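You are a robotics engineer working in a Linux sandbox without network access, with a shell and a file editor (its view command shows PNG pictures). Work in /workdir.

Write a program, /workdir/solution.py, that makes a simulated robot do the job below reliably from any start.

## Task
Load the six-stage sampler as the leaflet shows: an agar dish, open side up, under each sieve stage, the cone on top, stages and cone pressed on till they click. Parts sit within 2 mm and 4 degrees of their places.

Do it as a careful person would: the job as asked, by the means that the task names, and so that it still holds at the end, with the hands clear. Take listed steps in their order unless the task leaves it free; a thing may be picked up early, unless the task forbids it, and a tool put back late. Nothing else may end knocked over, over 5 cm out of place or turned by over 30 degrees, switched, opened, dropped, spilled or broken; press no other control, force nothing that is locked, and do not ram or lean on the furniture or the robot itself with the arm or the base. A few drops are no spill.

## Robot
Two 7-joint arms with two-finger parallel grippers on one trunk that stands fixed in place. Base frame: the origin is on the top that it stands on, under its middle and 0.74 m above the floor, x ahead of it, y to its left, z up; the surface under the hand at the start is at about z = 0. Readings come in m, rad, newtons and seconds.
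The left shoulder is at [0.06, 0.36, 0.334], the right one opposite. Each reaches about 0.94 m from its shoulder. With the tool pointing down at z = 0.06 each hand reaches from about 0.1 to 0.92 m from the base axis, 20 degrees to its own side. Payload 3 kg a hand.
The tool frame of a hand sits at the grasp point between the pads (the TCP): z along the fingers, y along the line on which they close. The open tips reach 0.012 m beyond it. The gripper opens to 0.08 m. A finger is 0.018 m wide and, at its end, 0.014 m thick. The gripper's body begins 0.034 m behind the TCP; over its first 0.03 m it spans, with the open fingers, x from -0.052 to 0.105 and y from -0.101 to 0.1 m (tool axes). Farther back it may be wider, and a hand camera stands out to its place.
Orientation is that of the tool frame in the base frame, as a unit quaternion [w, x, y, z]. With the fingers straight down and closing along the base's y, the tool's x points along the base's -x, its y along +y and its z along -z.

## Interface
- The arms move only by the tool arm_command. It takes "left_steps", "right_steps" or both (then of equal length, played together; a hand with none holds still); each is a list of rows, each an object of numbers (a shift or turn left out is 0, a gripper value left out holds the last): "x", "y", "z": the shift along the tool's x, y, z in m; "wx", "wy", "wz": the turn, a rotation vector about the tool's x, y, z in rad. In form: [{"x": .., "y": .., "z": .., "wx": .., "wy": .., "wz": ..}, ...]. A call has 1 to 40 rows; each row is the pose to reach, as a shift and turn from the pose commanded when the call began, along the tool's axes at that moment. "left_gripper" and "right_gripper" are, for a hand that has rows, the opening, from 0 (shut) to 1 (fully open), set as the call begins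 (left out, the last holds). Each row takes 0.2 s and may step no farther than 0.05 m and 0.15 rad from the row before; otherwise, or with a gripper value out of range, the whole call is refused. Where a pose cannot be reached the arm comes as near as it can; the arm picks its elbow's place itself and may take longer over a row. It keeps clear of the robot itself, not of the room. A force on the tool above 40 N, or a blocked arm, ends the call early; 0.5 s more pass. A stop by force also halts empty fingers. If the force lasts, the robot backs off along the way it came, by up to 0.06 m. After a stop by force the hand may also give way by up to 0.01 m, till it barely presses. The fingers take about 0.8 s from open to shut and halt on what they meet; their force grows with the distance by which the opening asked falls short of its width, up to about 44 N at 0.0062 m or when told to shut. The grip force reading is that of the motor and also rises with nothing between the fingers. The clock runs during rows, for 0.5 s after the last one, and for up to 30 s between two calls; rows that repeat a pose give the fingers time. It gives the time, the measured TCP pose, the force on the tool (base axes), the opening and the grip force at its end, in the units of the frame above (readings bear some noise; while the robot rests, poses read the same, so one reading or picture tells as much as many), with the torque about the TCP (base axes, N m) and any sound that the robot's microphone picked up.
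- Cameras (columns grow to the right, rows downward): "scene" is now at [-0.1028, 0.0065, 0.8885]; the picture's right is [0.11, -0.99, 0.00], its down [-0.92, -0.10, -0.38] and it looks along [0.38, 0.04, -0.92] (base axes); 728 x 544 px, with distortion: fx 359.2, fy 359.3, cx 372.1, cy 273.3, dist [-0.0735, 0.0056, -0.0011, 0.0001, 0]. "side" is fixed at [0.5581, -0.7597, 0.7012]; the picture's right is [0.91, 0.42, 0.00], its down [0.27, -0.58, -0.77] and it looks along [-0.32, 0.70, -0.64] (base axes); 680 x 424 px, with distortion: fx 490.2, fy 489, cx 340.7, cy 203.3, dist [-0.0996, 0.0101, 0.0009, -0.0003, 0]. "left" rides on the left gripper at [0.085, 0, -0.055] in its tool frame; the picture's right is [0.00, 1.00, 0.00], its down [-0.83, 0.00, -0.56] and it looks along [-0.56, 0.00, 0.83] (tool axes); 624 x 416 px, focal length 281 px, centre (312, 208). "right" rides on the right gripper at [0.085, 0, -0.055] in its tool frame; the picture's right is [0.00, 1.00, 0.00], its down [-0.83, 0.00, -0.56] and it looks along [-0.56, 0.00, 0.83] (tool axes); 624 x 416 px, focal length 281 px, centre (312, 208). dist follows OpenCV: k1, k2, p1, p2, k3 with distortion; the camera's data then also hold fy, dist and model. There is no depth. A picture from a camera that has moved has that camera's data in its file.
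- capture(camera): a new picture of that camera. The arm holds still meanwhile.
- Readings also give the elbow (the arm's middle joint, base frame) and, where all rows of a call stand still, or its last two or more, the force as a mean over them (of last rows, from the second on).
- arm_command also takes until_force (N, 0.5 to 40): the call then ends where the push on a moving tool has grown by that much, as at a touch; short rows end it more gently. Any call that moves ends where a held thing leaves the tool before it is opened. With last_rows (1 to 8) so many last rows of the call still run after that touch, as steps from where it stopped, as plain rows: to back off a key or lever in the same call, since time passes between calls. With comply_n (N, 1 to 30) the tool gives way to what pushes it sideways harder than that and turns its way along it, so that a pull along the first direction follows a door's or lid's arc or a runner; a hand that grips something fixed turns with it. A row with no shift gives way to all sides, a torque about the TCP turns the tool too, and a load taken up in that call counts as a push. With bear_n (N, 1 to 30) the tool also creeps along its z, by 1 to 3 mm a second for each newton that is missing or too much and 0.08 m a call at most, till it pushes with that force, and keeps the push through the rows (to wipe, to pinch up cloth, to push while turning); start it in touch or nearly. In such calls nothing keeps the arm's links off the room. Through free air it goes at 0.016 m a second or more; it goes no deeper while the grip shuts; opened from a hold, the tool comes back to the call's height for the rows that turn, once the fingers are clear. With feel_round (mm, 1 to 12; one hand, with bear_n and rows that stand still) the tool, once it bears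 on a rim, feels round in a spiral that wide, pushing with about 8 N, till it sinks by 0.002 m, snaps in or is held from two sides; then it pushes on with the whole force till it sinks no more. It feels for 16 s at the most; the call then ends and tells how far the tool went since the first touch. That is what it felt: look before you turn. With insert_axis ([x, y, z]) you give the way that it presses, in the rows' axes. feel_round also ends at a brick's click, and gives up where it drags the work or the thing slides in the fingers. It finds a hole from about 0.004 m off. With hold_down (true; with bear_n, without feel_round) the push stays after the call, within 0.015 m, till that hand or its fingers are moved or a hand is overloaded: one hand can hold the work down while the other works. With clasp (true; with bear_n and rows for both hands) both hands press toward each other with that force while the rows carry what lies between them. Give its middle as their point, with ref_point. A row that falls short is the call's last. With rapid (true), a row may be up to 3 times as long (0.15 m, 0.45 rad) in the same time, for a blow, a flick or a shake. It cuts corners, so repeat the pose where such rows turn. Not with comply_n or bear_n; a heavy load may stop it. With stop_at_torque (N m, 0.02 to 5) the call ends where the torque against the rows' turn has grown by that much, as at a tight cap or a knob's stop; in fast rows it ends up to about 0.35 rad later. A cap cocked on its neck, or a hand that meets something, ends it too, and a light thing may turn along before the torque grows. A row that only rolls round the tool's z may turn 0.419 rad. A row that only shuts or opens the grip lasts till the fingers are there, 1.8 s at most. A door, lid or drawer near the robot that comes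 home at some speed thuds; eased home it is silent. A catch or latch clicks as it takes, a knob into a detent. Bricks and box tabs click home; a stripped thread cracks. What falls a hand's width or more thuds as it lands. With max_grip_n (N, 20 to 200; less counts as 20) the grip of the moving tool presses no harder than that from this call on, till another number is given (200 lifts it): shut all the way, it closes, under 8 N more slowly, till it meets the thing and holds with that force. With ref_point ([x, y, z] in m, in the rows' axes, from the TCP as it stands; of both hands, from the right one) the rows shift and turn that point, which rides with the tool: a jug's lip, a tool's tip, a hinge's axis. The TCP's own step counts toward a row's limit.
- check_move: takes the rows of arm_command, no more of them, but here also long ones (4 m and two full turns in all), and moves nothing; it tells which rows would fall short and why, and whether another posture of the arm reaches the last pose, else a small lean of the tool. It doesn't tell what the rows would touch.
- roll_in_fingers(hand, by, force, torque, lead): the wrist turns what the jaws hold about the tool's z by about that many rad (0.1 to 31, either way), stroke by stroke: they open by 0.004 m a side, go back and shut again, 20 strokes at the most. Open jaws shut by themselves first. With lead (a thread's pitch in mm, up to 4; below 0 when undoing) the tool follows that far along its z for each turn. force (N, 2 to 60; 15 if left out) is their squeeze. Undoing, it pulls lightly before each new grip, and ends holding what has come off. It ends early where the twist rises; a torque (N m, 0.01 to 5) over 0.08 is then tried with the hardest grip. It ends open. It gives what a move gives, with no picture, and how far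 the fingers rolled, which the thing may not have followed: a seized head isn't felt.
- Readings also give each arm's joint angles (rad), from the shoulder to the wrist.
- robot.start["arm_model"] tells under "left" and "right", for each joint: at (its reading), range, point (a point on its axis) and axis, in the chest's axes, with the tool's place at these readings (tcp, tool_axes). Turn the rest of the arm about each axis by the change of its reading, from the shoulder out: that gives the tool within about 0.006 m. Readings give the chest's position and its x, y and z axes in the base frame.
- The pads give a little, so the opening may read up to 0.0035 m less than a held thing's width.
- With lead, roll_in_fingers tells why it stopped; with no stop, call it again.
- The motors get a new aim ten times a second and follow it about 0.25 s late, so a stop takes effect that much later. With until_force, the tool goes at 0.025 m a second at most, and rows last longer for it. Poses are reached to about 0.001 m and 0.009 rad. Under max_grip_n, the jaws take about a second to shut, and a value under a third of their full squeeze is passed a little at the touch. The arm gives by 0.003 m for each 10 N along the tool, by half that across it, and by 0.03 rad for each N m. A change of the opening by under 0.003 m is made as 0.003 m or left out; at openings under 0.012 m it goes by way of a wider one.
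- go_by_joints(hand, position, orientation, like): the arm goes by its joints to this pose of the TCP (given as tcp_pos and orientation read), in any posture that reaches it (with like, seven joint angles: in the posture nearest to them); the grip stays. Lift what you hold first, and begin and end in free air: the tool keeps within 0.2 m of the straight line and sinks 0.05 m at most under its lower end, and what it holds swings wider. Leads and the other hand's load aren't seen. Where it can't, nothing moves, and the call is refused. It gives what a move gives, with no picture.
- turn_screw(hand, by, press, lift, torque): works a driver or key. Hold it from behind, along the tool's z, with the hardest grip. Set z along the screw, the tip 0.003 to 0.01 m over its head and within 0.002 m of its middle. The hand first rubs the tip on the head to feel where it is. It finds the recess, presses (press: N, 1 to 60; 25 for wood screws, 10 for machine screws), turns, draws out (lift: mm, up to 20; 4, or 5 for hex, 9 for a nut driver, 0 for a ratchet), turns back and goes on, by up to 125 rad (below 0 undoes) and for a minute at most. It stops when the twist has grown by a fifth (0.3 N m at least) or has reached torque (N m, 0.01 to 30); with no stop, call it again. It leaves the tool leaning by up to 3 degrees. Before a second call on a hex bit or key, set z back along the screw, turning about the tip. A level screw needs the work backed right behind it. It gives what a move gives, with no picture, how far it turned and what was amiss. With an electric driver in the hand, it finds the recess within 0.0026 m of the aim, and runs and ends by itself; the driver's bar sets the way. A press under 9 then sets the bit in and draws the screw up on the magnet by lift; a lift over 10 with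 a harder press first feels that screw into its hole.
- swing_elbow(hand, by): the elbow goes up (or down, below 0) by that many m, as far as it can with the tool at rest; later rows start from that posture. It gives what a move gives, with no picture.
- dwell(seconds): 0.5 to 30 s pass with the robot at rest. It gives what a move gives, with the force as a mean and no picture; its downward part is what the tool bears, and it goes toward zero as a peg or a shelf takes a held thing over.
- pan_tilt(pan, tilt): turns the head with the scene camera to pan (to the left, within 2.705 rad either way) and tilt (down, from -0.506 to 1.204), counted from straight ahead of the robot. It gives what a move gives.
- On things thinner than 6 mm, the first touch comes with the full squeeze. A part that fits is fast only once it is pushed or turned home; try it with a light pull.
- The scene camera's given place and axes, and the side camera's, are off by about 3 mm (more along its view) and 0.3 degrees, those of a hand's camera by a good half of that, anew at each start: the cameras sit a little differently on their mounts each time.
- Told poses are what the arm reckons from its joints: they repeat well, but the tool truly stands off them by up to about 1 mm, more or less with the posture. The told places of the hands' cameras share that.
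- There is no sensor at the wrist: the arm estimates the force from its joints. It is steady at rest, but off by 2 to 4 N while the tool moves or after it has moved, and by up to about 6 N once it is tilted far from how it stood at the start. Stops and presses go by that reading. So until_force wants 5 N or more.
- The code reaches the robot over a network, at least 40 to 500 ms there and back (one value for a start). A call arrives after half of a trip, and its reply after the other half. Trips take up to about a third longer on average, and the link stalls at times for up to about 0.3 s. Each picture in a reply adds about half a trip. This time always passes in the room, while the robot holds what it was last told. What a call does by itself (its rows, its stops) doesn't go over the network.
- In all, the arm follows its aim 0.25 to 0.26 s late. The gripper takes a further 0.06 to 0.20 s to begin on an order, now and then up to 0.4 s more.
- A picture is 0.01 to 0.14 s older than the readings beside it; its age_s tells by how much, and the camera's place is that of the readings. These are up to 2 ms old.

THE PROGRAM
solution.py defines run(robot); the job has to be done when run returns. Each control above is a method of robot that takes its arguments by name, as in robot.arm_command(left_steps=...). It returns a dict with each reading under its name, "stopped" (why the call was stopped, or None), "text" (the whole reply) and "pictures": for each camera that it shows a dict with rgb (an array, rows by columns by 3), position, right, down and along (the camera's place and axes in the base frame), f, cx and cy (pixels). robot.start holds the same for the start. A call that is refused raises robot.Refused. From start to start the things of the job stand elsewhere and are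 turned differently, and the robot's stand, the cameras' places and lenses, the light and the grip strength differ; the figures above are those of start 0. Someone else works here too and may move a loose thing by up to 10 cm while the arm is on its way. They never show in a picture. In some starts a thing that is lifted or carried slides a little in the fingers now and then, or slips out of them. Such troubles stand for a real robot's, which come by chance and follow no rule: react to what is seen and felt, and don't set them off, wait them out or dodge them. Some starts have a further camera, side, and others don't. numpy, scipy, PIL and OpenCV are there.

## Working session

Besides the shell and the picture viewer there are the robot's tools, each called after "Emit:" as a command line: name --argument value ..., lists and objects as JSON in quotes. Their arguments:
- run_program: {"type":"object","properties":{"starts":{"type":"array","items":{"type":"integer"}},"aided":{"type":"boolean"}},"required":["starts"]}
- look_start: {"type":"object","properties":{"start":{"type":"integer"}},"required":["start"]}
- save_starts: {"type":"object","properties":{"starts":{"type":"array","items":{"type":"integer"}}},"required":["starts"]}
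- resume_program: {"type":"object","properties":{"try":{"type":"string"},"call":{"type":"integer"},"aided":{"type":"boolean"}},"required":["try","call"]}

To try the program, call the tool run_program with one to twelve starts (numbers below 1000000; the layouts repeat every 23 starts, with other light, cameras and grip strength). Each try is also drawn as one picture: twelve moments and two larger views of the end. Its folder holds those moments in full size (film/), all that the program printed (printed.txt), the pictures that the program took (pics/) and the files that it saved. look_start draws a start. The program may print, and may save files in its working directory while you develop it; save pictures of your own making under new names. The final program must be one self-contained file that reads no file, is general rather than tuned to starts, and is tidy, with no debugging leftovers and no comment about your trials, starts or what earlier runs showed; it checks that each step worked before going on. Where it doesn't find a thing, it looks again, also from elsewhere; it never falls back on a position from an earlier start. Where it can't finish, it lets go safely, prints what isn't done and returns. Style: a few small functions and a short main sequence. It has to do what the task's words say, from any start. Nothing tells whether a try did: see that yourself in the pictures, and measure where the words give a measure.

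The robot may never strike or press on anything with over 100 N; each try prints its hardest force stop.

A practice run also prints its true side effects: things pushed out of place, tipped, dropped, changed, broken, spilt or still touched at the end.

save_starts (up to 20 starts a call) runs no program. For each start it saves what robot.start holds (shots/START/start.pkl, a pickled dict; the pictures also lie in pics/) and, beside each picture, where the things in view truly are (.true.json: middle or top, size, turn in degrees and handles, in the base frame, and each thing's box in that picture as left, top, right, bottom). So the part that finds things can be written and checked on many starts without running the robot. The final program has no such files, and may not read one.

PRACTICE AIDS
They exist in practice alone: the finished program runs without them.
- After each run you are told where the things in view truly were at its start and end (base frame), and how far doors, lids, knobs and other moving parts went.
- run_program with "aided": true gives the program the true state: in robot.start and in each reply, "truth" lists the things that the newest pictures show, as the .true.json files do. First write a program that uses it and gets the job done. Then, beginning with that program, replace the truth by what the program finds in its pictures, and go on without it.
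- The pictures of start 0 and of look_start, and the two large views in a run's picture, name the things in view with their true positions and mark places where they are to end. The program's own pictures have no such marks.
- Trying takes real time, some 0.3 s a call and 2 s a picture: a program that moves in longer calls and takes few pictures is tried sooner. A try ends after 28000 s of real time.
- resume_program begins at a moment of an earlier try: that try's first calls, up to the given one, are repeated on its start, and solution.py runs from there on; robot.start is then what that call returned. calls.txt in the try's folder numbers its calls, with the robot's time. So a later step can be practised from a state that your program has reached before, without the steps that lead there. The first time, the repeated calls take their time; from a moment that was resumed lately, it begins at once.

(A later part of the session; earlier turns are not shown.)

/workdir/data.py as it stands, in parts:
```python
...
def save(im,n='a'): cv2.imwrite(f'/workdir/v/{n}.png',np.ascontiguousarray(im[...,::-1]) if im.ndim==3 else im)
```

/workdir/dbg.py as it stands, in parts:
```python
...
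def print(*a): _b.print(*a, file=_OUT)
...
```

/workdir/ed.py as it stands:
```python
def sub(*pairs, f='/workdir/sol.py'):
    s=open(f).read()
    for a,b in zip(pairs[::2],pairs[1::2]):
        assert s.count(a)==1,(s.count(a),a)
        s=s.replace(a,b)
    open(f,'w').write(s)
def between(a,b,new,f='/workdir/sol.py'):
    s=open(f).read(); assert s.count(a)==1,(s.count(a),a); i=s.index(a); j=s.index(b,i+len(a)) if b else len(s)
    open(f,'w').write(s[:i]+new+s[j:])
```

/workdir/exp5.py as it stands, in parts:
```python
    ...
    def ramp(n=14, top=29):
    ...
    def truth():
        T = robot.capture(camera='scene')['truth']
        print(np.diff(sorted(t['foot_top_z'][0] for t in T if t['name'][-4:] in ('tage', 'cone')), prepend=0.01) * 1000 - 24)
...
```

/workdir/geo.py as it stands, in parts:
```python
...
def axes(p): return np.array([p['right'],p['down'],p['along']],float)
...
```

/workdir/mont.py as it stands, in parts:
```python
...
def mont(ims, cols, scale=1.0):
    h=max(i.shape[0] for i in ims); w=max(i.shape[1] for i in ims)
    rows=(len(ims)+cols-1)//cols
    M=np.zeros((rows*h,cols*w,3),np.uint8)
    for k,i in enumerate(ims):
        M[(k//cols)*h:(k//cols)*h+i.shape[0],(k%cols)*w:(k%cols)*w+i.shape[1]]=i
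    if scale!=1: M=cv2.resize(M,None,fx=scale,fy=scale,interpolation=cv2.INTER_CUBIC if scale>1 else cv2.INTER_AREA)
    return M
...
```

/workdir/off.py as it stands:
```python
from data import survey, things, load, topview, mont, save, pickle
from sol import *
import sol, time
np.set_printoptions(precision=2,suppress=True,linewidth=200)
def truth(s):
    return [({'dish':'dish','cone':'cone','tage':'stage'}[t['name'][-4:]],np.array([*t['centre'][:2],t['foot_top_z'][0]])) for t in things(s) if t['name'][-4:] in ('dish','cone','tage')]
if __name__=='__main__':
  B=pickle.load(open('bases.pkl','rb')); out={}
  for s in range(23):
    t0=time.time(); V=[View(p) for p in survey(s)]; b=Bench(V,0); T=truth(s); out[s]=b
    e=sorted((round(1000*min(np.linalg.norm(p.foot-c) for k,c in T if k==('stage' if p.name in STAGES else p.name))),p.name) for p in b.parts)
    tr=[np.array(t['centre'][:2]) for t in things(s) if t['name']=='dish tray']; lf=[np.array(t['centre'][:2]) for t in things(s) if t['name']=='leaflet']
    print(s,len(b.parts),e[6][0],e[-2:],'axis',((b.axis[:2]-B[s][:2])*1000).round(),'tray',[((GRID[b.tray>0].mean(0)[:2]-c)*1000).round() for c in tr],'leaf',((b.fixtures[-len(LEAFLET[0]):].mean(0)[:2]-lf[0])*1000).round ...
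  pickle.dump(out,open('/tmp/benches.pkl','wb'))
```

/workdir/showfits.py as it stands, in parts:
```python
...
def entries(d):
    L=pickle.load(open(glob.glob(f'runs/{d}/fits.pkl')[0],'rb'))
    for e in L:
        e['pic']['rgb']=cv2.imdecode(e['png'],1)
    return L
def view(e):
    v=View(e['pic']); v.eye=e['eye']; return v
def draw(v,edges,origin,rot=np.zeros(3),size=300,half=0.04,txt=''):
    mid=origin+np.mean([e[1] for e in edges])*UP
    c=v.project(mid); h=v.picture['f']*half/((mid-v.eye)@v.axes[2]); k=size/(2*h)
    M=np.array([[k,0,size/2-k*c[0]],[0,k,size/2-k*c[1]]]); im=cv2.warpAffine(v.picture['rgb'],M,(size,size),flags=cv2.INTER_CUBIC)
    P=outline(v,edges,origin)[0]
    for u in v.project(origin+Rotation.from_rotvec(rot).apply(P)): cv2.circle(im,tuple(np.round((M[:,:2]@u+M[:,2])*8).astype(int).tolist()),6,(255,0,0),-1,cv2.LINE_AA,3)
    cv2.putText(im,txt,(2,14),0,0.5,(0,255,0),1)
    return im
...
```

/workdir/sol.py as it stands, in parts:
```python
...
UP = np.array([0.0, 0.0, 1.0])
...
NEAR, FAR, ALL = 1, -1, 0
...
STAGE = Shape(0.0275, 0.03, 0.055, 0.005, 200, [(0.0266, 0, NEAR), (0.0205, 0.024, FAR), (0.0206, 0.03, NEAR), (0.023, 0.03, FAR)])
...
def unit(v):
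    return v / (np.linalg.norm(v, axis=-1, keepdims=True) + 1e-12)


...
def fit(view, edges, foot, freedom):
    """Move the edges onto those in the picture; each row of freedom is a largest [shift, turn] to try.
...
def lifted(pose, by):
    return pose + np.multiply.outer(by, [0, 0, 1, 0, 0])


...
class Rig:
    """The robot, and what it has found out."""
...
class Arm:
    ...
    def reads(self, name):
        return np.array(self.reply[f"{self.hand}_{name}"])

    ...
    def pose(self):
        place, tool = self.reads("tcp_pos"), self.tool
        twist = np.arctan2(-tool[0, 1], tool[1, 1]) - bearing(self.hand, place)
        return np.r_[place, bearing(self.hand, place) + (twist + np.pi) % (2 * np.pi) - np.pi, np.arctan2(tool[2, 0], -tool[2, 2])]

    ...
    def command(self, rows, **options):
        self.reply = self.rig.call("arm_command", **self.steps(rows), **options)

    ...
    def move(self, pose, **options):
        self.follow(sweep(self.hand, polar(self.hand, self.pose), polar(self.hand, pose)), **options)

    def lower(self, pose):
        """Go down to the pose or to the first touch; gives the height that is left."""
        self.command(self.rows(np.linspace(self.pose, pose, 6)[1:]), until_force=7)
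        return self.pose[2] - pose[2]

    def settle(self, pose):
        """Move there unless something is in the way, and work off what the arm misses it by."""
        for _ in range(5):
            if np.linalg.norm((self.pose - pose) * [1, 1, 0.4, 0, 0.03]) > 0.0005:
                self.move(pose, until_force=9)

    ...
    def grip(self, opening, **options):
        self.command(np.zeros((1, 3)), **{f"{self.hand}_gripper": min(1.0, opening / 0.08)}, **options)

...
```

Emit:
resume_program --try "019_start22" --call 539 --aided true

```text
start 22: the program crashed; ended at 719 s after 35 calls; force stops 0; side effects: as cone is still touched; picture: runs/023_start22/film.png
truly, at the start (base frame, m): small agar dish middle [0.311, -0.048, 0.007], turned 123.0 degrees; small agar dish middle [0.25, -0.433, 0.007], turned 133.0 degrees; small agar dish middle [0.503, -0.081, 0.007], turned 89.0 degrees; small agar dish middle [0.377, 0.078, 0.007], turned -172.0 degrees; small agar dish middle [0.06, -0.084, 0.007], turned 117.0 degrees; small agar dish middle [0.312, -0.159, 0.011], turned -81.0 degrees; sieve stage middle [0.283, 0.115, 0.015], turned 19.0 degrees; sieve stage middle [0.215, 0.376, 0.015], turned 82.0 degrees; sieve stage middle [0.327, 0.203, 0.015], turned -172.0 degrees; sieve stage middle [0.37, 0.299, 0.015], turned -119.0 degrees; sieve stage middle [0.089, 0.119, 0.015], turned -160.0 degrees; sieve stage middle [0.22, 0.288, 0.015], turned -34.0 degrees; inlet cone middle [0.06, 0.224, 0.026], turned 30.0 degrees; leaflet middle [0.544, 0.188, 0.133], turned -84.0 degrees; dish tray middle [0.268, -0.23, 0.005], turned -87.0 degrees
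truly, at the end (base frame, m): sieve stage middle [0.186, 0.022, 0.049], turned 9.0 degrees; sieve stage middle [0.191, 0.025, 0.079], turned -16.0 degrees; sieve stage middle [0.192, 0.025, 0.103], turned 149.0 degrees; sieve stage middle [0.193, 0.025, 0.127], turned 175.0 degrees; sieve stage middle [0.194, 0.026, 0.151], turned -94.0 degrees; sieve stage middle [0.195, 0.026, 0.175], turned -82.0 degrees; inlet cone middle [0.196, 0.026, 0.21], turned 40.0 degrees; dish tray middle [0.268, -0.23, 0.005], turned -87.0 degrees; leaflet middle [0.544, 0.188, 0.133], turned -84.0 degrees
[ 0.  8. -0.  0.  0. -0. -0.]
 226.5/4 226.3/11 226.5/15 226.3/20 225.2/22 225.2/25 225.1/32 None 0
[ 0.  7. -0.  0.  0. -0. -0.]
 246.0/9 245.7/12 245.3/15 244.3/17 244.0/22 243.8/26 242.3/26 241.9/30 None 0
Traceback (most recent call last):
  File "solution.py", line 860, in run
    L.move(lifted(tips, 0.012)); L.grip(0.036); L.settle(lifted(p0, 0.002)); L.grip(0); p0 = L.pose
                                                ~~~~~~~~^^^^^^^^^^^^^^^^^^^
  File "solution.py", line 532, in settle
    self.move(pose, until_force=9)
    ~~~~~~~~~^^^^^^^^^^^^^^^^^^^^^
  File "solution.py", line 521, in move
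    self.follow(sweep(self.hand, polar(self.hand, self.pose), polar(self.hand, pose)), **options)
    ~~~~~~~~~~~^^^^^^^^^^^^^^^^^^^^^^^^^^^^^^^^^^^^^^^^^^^^^^^^^^^^^^^^^^^^^^^^^^^^^^^^^^^^^^^^^^
  File "solution.py", line 518, in follow
    raise Setback(f"the {self.hand} arm did not arrive ({self.reply['stopped'] or 'out of reach'})")
<run_path>.Setback: the left arm did not arrive (stopped in row 1 (left hand): the force on the tool changed by as much as was asked; the commanded pose now lies on the row's line, as far along as the tool got)
```

```bash
cd /workdir && python3 - <<'E'
from ed import *
between('    for gripped in','','''    for gripped in (1, 0, 0, 0):
        L.move(lifted(p0, 0.006)); idle = L.reads('wrist_force'); truth()
        if gripped: ramp(top=36); continue
        L.lower(lifted(p0, 0.001))
        L.grip(0.036); L.move(lifted(tips, 0.012)); L.grip(0.013); L.settle(lifted(tips, 0.006)); idle = L.reads('wrist_force'); truth(); ramp(18, 34)
        L.move(lifted(tips, 0.012)); truth(); L.grip(0.036); L.settle(lifted(p0, 0.002)); L.grip(0); p0 = L.pose
    L.move(lifted(p0, 0.001)); print(L.reads('wrist_force'), rig.clicks)
''',f='exp5.py')
E
cat sol.py exp5.py > solution.py
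```

```text
(no output)
```

Emit:
resume_program --try "019_start22" --call 539 --aided true

```text
start 22: the program crashed; ended at 726 s after 40 calls; force stops 0; side effects: as cone is still touched; picture: runs/024_start22/film.png
truly, at the start (base frame, m): small agar dish middle [0.311, -0.048, 0.007], turned 123.0 degrees; small agar dish middle [0.25, -0.433, 0.007], turned 133.0 degrees; small agar dish middle [0.503, -0.081, 0.007], turned 89.0 degrees; small agar dish middle [0.377, 0.078, 0.007], turned -172.0 degrees; small agar dish middle [0.06, -0.084, 0.007], turned 117.0 degrees; small agar dish middle [0.312, -0.159, 0.011], turned -81.0 degrees; sieve stage middle [0.283, 0.115, 0.015], turned 19.0 degrees; sieve stage middle [0.215, 0.376, 0.015], turned 82.0 degrees; sieve stage middle [0.327, 0.203, 0.015], turned -172.0 degrees; sieve stage middle [0.37, 0.299, 0.015], turned -119.0 degrees; sieve stage middle [0.089, 0.119, 0.015], turned -160.0 degrees; sieve stage middle [0.22, 0.288, 0.015], turned -34.0 degrees; inlet cone middle [0.06, 0.224, 0.026], turned 30.0 degrees; leaflet middle [0.544, 0.188, 0.133], turned -84.0 degrees; dish tray middle [0.268, -0.23, 0.005], turned -87.0 degrees
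truly, at the end (base frame, m): sieve stage middle [0.186, 0.022, 0.049], turned 9.0 degrees; sieve stage middle [0.191, 0.024, 0.078], turned -15.0 degrees; sieve stage middle [0.192, 0.025, 0.102], turned 150.0 degrees; sieve stage middle [0.193, 0.025, 0.126], turned 176.0 degrees; sieve stage middle [0.194, 0.026, 0.15], turned -93.0 degrees; sieve stage middle [0.195, 0.026, 0.174], turned -81.0 degrees; inlet cone middle [0.197, 0.027, 0.209], turned 40.0 degrees; dish tray middle [0.268, -0.23, 0.005], turned -87.0 degrees; leaflet middle [0.544, 0.188, 0.133], turned -84.0 degrees
[ 0.  2. -1.  1.  0. -0. -0.]
 226.5/6 226.4/10 226.3/16 226.0/20 225.3/23[snap] 225.3/26 225.2/33 225.2/35 225.0/42 None 1
[ 0.  0.  0. -0.  0. -0. -0.]
[ 0.  0.  0. -0.  0. -0. -0.]
 245.1/4 244.9/8 244.7/11 244.6/14 244.2/20 244.1/24 244.0/26 243.1/25 242.9/33 241.6/33 240.8/38 None 0
[ 0.  6.  1. -1.  0. -0.  1.]
Traceback (most recent call last):
  File "solution.py", line 860, in run
    L.move(lifted(tips, 0.012)); truth(); L.grip(0.036); L.settle(lifted(p0, 0.002)); L.grip(0); p0 = L.pose
                                                         ~~~~~~~~^^^^^^^^^^^^^^^^^^^
  File "solution.py", line 532, in settle
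    self.move(pose, until_force=9)
    ~~~~~~~~~^^^^^^^^^^^^^^^^^^^^^
  File "solution.py", line 521, in move
    self.follow(sweep(self.hand, polar(self.hand, self.pose), polar(self.hand, pose)), **options)
    ~~~~~~~~~~~^^^^^^^^^^^^^^^^^^^^^^^^^^^^^^^^^^^^^^^^^^^^^^^^^^^^^^^^^^^^^^^^^^^^^^^^^^^^^^^^^^
  File "solution.py", line 518, in follow
    raise Setback(f"the {self.hand} arm did not arrive ({self.reply['stopped'] or 'out of reach'})")
<run_path>.Setback: the left arm did not arrive (stopped in row 1 (left hand): the force on the tool changed by as much as was asked; the commanded pose now lies on the row's line, as far along as the tool got)
```

```bash
cd /workdir && cat > exp5.py <<'E'

np.set_printoptions(precision=1, suppress=True, linewidth=200)
def run(robot):
    rig = Rig(robot); L, R = rig.arms; idle = np.array([-0.7, -1.2, -2.0]); out = []
    def step(dz, n=4, give=0.00013):
        F = L.reads('wrist_force') - idle
        L.command(np.outer(np.arange(1, n + 1) / n, np.r_[give * F[:2], dz] @ L.tool)); F = L.reads('wrist_force') - idle
        h = L.reply.get('heard')
        out.append(f"{L.pose[2]*1000-225:.1f}/{F[2]:.0f}" + (f"[{h} {F[0]:.0f},{F[1]:.0f}]" if h else ''))
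        return F[2]
    for cycle in range(8):
        out.append('\nUP')
        for k in range(14):
            step(0.0015)
            if L.pose[2] > 0.2272: break
        T = robot.capture(camera='scene')['truth']
        out.append(str(np.argmax(np.diff(sorted(t['foot_top_z'][0] for t in T if t['name'][-4:] in ('tage', 'cone')), prepend=0.01))) + '!DOWN')
        for k in range(16):
            if step(-0.0015, (4, 2, 10, 4)[cycle % 4], 0.00013 * (cycle % 4 < 3)) > 29: break
        out.append(f'={rig.clicks}')
    open('log.txt', 'w').write(' '.join(out))
E
cat sol.py exp5.py > solution.py
```

```text
(no output)
```

Emit:
resume_program --try "019_start22" --call 539 --aided true

```text
start 22: the program ran to its end; ended at 865 s after 134 calls; force stops 0; side effects: as cone is still touched; picture: runs/025_start22/film.png
truly, at the start (base frame, m): small agar dish middle [0.311, -0.048, 0.007], turned 123.0 degrees; small agar dish middle [0.25, -0.433, 0.007], turned 133.0 degrees; small agar dish middle [0.503, -0.081, 0.007], turned 89.0 degrees; small agar dish middle [0.377, 0.078, 0.007], turned -172.0 degrees; small agar dish middle [0.06, -0.084, 0.007], turned 117.0 degrees; small agar dish middle [0.312, -0.159, 0.011], turned -81.0 degrees; sieve stage middle [0.283, 0.115, 0.015], turned 19.0 degrees; sieve stage middle [0.215, 0.376, 0.015], turned 82.0 degrees; sieve stage middle [0.327, 0.203, 0.015], turned -172.0 degrees; sieve stage middle [0.37, 0.299, 0.015], turned -119.0 degrees; sieve stage middle [0.089, 0.119, 0.015], turned -160.0 degrees; sieve stage middle [0.22, 0.288, 0.015], turned -34.0 degrees; inlet cone middle [0.06, 0.224, 0.026], turned 30.0 degrees; leaflet middle [0.544, 0.188, 0.133], turned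 -84.0 degrees; dish tray middle [0.268, -0.23, 0.005], turned -87.0 degrees
truly, at the end (base frame, m): sieve stage middle [0.186, 0.021, 0.049], turned 8.0 degrees; sieve stage middle [0.186, 0.021, 0.073], turned -19.0 degrees; sieve stage middle [0.186, 0.021, 0.097], turned 146.0 degrees; sieve stage middle [0.186, 0.021, 0.121], turned 172.0 degrees; sieve stage middle [0.186, 0.021, 0.145], turned -97.0 degrees; sieve stage middle [0.187, 0.021, 0.169], turned -85.0 degrees; inlet cone middle [0.187, 0.021, 0.204], turned 37.0 degrees; dish tray middle [0.268, -0.23, 0.005], turned -87.0 degrees; leaflet middle [0.544, 0.188, 0.133], turned -84.0 degrees
```

```bash
cd /workdir && cat runs/025_start22/log.txt
```

```text
UP 0.2/7 0.4/4 2.2/0 2.9/-1 1!DOWN 1.3/2 1.3/6 1.4/10 1.3/15 1.2/19 0.2/23 0.2/27 0.2/33 =0 
UP 0.2/29 0.2/23 0.3/16 0.3/12 0.3/6 0.3/3 0.5/-1 2.6/-1 1!DOWN 1.7/1 1.5/7 1.5/10 1.4/16 1.3/20 0.0/21[pop -1,2] 0.0/27[snap 0,4] -0.1/30 =0 
UP -0.1/26 0.0/23 0.0/16 0.3/13 0.3/7 0.5/4 1.6/-1 2.8/-2 1!DOWN 1.3/1 1.2/6 1.2/9 1.1/16 1.0/19 0.1/20[snap -0,1] 0.1/26 0.0/30[pop -2,3] =0 
UP 0.0/26 0.0/22 0.1/16 0.1/12 0.1/6 0.3/4 1.6/0 2.7/-0 1!DOWN 1.5/2 1.2/6 1.2/10 1.2/13 1.0/19 -0.1/24[snap -1,2] -0.2/27[pop -2,3] -0.2/30 =0 
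UP -0.2/26 -0.2/23 -0.2/17 -0.2/14 0.2/7 0.3/4 1.5/0 2.4/0 1!DOWN 1.3/2 1.3/7 1.2/10 1.1/17 1.0/20 0.1/20 0.1/27 0.1/31 =0 
UP 0.1/26 0.1/22 0.1/16 0.1/13 0.2/7 0.1/3 1.4/-0 2.7/-1 1!DOWN 1.5/0 1.4/6 1.2/10 1.1/16 0.9/19 0.0/22[pop, pop -2,2] -0.2/27[snap -2,3] -0.2/33 =-1 
UP -0.1/26[snap -1,2] 0.0/23 0.0/16 0.1/13 0.3/7 0.3/4 0.4/-0 2.8/-0 1!DOWN 1.5/2 1.3/7 1.3/11 1.1/17 1.1/20 0.0/23[snap -1,-0] 0.0/27[pop, pop -2,2] -0.1/34 =-1 
UP 0.0/30[snap -1,2] 0.1/22 0.1/20 0.1/13 0.1/10 0.3/4 0.3/-0 1.8/0 4.1/0 1!DOWN 1.9/-0 1.5/2 1.4/7 1.3/14 0.9/17 1.2/20 -0.2/24[pop -1,3] -0.2/28 -0.2/35 =-1
```

```bash
cd /workdir && python3 - <<'E'
from ed import *
between('    for cycle in','','''    def go(v, w=(0, 0, 0), n=5):
        L.command(np.outer(np.r_[np.arange(1, n + 1) / n, 1, 1, 1], np.r_[np.array(v) / 1000 @ L.tool, np.array(w) @ L.tool])); F = L.reads('wrist_force') - idle
        out.append(f"{(L.pose[:3] * 1000 - [187, 20, 225]).round(1).tolist()}F{F.round().astype(int).tolist()}".replace(' ', '') + (f"<{L.reply['heard']}>" if L.reply.get('heard') else ''))
    for name, axis in (('x', (1, 0, 0)), ('y', (0, 1, 0))):
        out.append('\\n' + name)
        for s in (1, 1, -1, -1, -1, -1, 1, 1): go(0.9 * s * np.array(axis))
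    for name, axis in (('wx', (1, 0, 0)), ('wy', (0, 1, 0)), ('wz', (0, 0, 4))):
        out.append('\\n' + name)
        for s in (1, -2, 1): go((0, 0, 0), 0.02 * s * np.array(axis))
    out.append(f'={rig.clicks}')
    open('log.txt', 'w').write(' '.join(out))
''',f='exp5.py')
E
cat sol.py exp5.py > solution.py
```

```text
(no output)
```

Emit:
resume_program --try "019_start22" --call 539 --aided true

```text
start 22: the program ran to its end; ended at 730 s after 25 calls; force stops 0; side effects: as cone is still touched; picture: runs/026_start22/film.png
truly, at the start (base frame, m): small agar dish middle [0.311, -0.048, 0.007], turned 123.0 degrees; small agar dish middle [0.25, -0.433, 0.007], turned 133.0 degrees; small agar dish middle [0.503, -0.081, 0.007], turned 89.0 degrees; small agar dish middle [0.377, 0.078, 0.007], turned -172.0 degrees; small agar dish middle [0.06, -0.084, 0.007], turned 117.0 degrees; small agar dish middle [0.312, -0.159, 0.011], turned -81.0 degrees; sieve stage middle [0.283, 0.115, 0.015], turned 19.0 degrees; sieve stage middle [0.215, 0.376, 0.015], turned 82.0 degrees; sieve stage middle [0.327, 0.203, 0.015], turned -172.0 degrees; sieve stage middle [0.37, 0.299, 0.015], turned -119.0 degrees; sieve stage middle [0.089, 0.119, 0.015], turned -160.0 degrees; sieve stage middle [0.22, 0.288, 0.015], turned -34.0 degrees; inlet cone middle [0.06, 0.224, 0.026], turned 30.0 degrees; leaflet middle [0.544, 0.188, 0.133], turned -84.0 degrees; dish tray middle [0.268, -0.23, 0.005], turned -87.0 degrees
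truly, at the end (base frame, m): sieve stage middle [0.186, 0.022, 0.049], turned 9.0 degrees; sieve stage middle [0.186, 0.022, 0.073], turned -18.0 degrees; sieve stage middle [0.186, 0.022, 0.097], turned 147.0 degrees; sieve stage middle [0.186, 0.022, 0.121], turned 173.0 degrees; sieve stage middle [0.186, 0.022, 0.145], turned -96.0 degrees; sieve stage middle [0.186, 0.022, 0.169], turned -84.0 degrees; inlet cone middle [0.186, 0.022, 0.204], turned 38.0 degrees; dish tray middle [0.268, -0.23, 0.005], turned -87.0 degrees; leaflet middle [0.544, 0.188, 0.133], turned -84.0 degrees
```

```bash
cd /workdir && cat runs/026_start22/log.txt
```

```text
x [0.2,-0.3,0.1]F[0,-1,14] [0.6,-0.3,0.1]F[-2,0,14] [0.4,-0.3,0.1]F[-1,0,14] [0.2,-0.1,0.1]F[0,-1,14] [-0.1,-0.2,0.1]F[2,0,14] [-0.7,-0.2,0.4]F[4,0,13] [-0.2,-0.1,0.3]F[3,0,12] [0.0,0.0,0.1]F[0,-1,13] 
y [0.1,0.4,0.2]F[0,-2,12] [0.3,1.3,0.4]F[0,-3,12] [-0.2,0.4,0.2]F[1,-2,12] [0.1,0.1,0.1]F[0,-2,12] [0.3,0.0,0.3]F[-1,1,14] [0.0,-0.2,0.3]F[1,2,14] [0.2,0.1,0.3]F[0,0,13] [0.2,0.1,0.3]F[0,0,13] 
wx [0.2,0.0,0.3]F[0,-1,13] [0.0,0.4,0.1]F[0,0,13] [-0.1,-0.1,0.1]F[-1,-1,13] 
wy [0.1,0.2,0.1]F[2,-2,12] [-0.7,-0.1,0.2]F[0,0,13] [0.1,0.2,0.1]F[1,0,13] 
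wz [0.1,0.2,0.1]F[2,0,14] [-0.1,0.2,0.1]F[0,-1,13] [0.0,0.3,0.1]F[-1,-2,14] =0
```

```bash
cd /workdir && cat a5.py; cat > b7.py <<'E'
from showfits import *
ims=[]
for d in ('019_start22','019_start6','019_start0'):
    L=[e for e in entries(d) if e['who']=='seen_hold']
    for a,b in zip(L[::2],L[1::2]):
        if b['out'][2]>1.04*a['out'][2]:
            for e in (a,b): ims.append(draw(view(e),e['edges'],e['out'][0],e['out'][1],340,0.042,f"{d[4:]} {e['pic']['n']} {e['out'][2]:.2f} {np.degrees(np.linalg.norm(e['out'][1])):.0f}"))
print(len(ims)); save(mont(ims[:12],4))
E
python3 b7.py
```

```text
from showfits import *
import sys
E=[e for d in sys.argv[1:] for e in entries(d) if e['who'] in('seen_hold',)]
rng=np.random.default_rng(1)
for kind,shape in (('dish',DISH),('stage',STAGE),('cone',CONE)):
    L=[e for e in E if abs(max(x[1] for x in e['edges'])-shape.height)<1e-4]; R=[]
    for e in L:
        v=view(e); ahead=unit(e['freedom'][0,:3]); side=np.cross(UP,ahead)
        lean=np.arctan2(-v.axes[2][2],-v.axes[2]@ahead)-np.arctan2(.83,.56); lean=np.arccos(-v.axes[2]@ahead)-0.977
        fr=np.array([[*0.012*ahead,0,0,0],[*0.012*UP,0,0,0],[0,0,0,*0.3*side]])
        out=[]
        for k in range(3):
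            f,t,sc=fit(v,shape.edges,e['foot']+(k>0)*(rng.uniform(-1,1,2)*0.008)@[ahead,UP],fr)
            out.append([(f-e['foot'])@ahead*1000,(f-e['foot'])[2]*1000,np.degrees(t@side),sc])
        out=np.array(out); R.append([abs(lean),*out[0],np.ptp(out[:,:3],axis=0).max(),out[:,3].max()-out[0,3]])
    R=np.array(R); R=R[np.argsort(R[:,0])]
    print(kind,len(R),np.median(R,0),R.std(0))
    for r in R:
        if abs(r[1:3]).max()>1.3 or abs(r[3])>2 or r[5]>1.5: print('   ',r)
8
```

View /workdir/v/a.png

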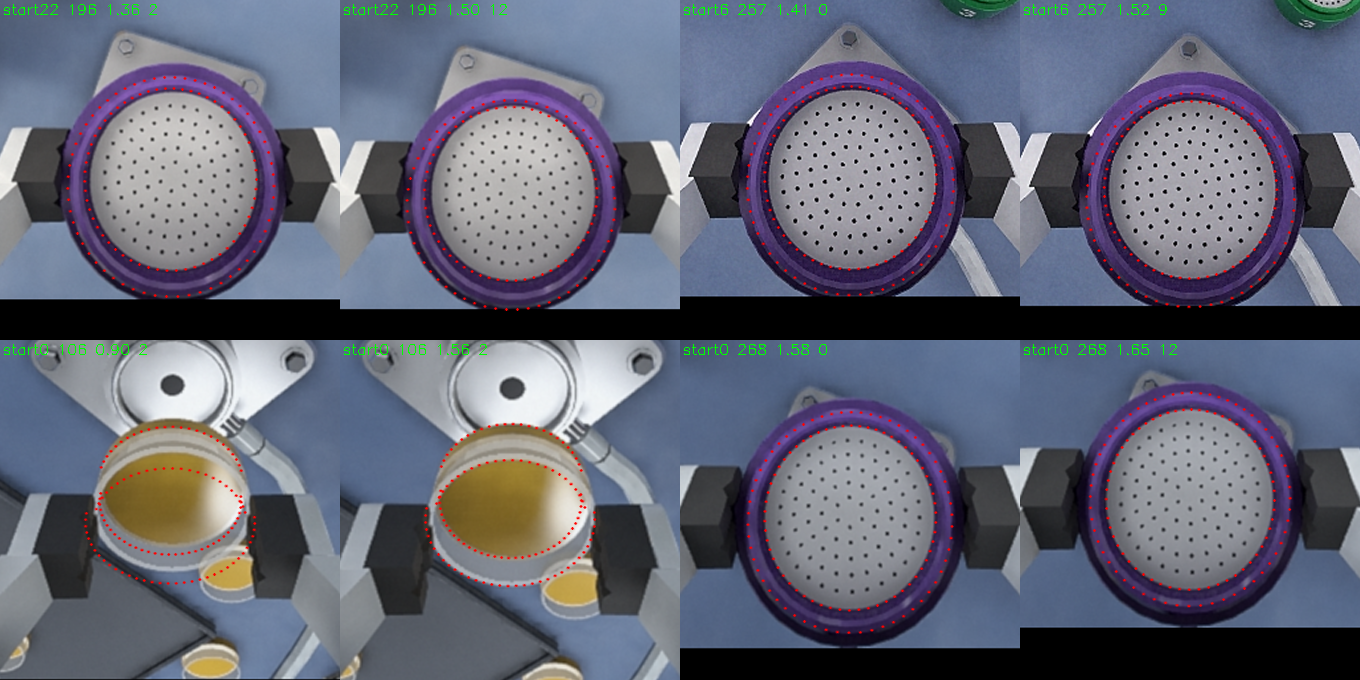

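```bash
cd /workdir && cat > b8.py <<'E'
from showfits import *
E=[]
for d in ('019_start22','019_start6','019_start0','019_start5','014_start9','019_start11'):
    E+=[e for e in entries(d) if e['who']=='seen_hold' and abs(max(x[1] for x in e['edges'])-.03)<1e-4][1::2]
print(len(E))
base=STAGE.edges
V=[view(e) for e in E]
for v in V: v.masks=None
for extra in ([],[(0.0275,0.021,FAR)],[(0.0275,0.0225,FAR)],[(0.0272,0.0235,FAR)]):
    R=[]
    for e,v in zip(E,V):
        ahead=unit(e['freedom'][0,:3]); side=np.cross(UP,ahead); lean=abs(np.arccos(v.axes[2]@ahead)-0.977)
        a=fit(v,base+extra,e['foot'],e['freedom']*[[.12],[.125],[.0667]]); f,t,sc=fit(v,base+extra,e['foot'],e['freedom'])
        R.append([lean,(f-e['foot'])@ahead*1000,(f-e['foot'])[2]*1000,np.degrees(t@side),sc,sc/a[2]])
    R=np.array(R); print(extra,R.mean(0),R.std(0),'max ratio',np.sort(R[:,5])[-4:], 'turns',np.sort(abs(R[:,3]))[-6:])
E
python3 b8.py
```

```text
37
[] [ 0.28 -0.16 -0.18  0.36  1.89  1.01] [0.26 1.32 0.96 3.48 0.26 0.02] max ratio [1.04 1.05 1.08 1.11] turns [ 1.12  2.24  8.84  9.71 11.53 11.65]
[(0.0275, 0.021, -1)] [ 0.28 -0.22 -0.06  0.54  1.69  1.  ] [0.26 1.34 1.12 3.86 0.19 0.01] max ratio [1.03 1.03 1.05 1.05] turns [ 2.19  2.47  8.48 10.25 12.01 14.94]
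[(0.0275, 0.0225, -1)] [ 0.28  0.   -0.22 -0.66  1.7   1.01] [0.26 1.01 0.93 3.44 0.18 0.02] max ratio [1.02 1.02 1.05 1.1 ] turns [ 6.6   6.71  6.91  8.2   9.02 10.89]
[(0.0272, 0.0235, -1)] [ 0.28 -0.22 -0.09  0.33  1.71  1.  ] [0.26 0.95 0.95 2.48 0.18 0.02] max ratio [1.   1.01 1.04 1.1 ] turns [ 1.01  1.16  1.46  2.9   9.97 10.66]
```

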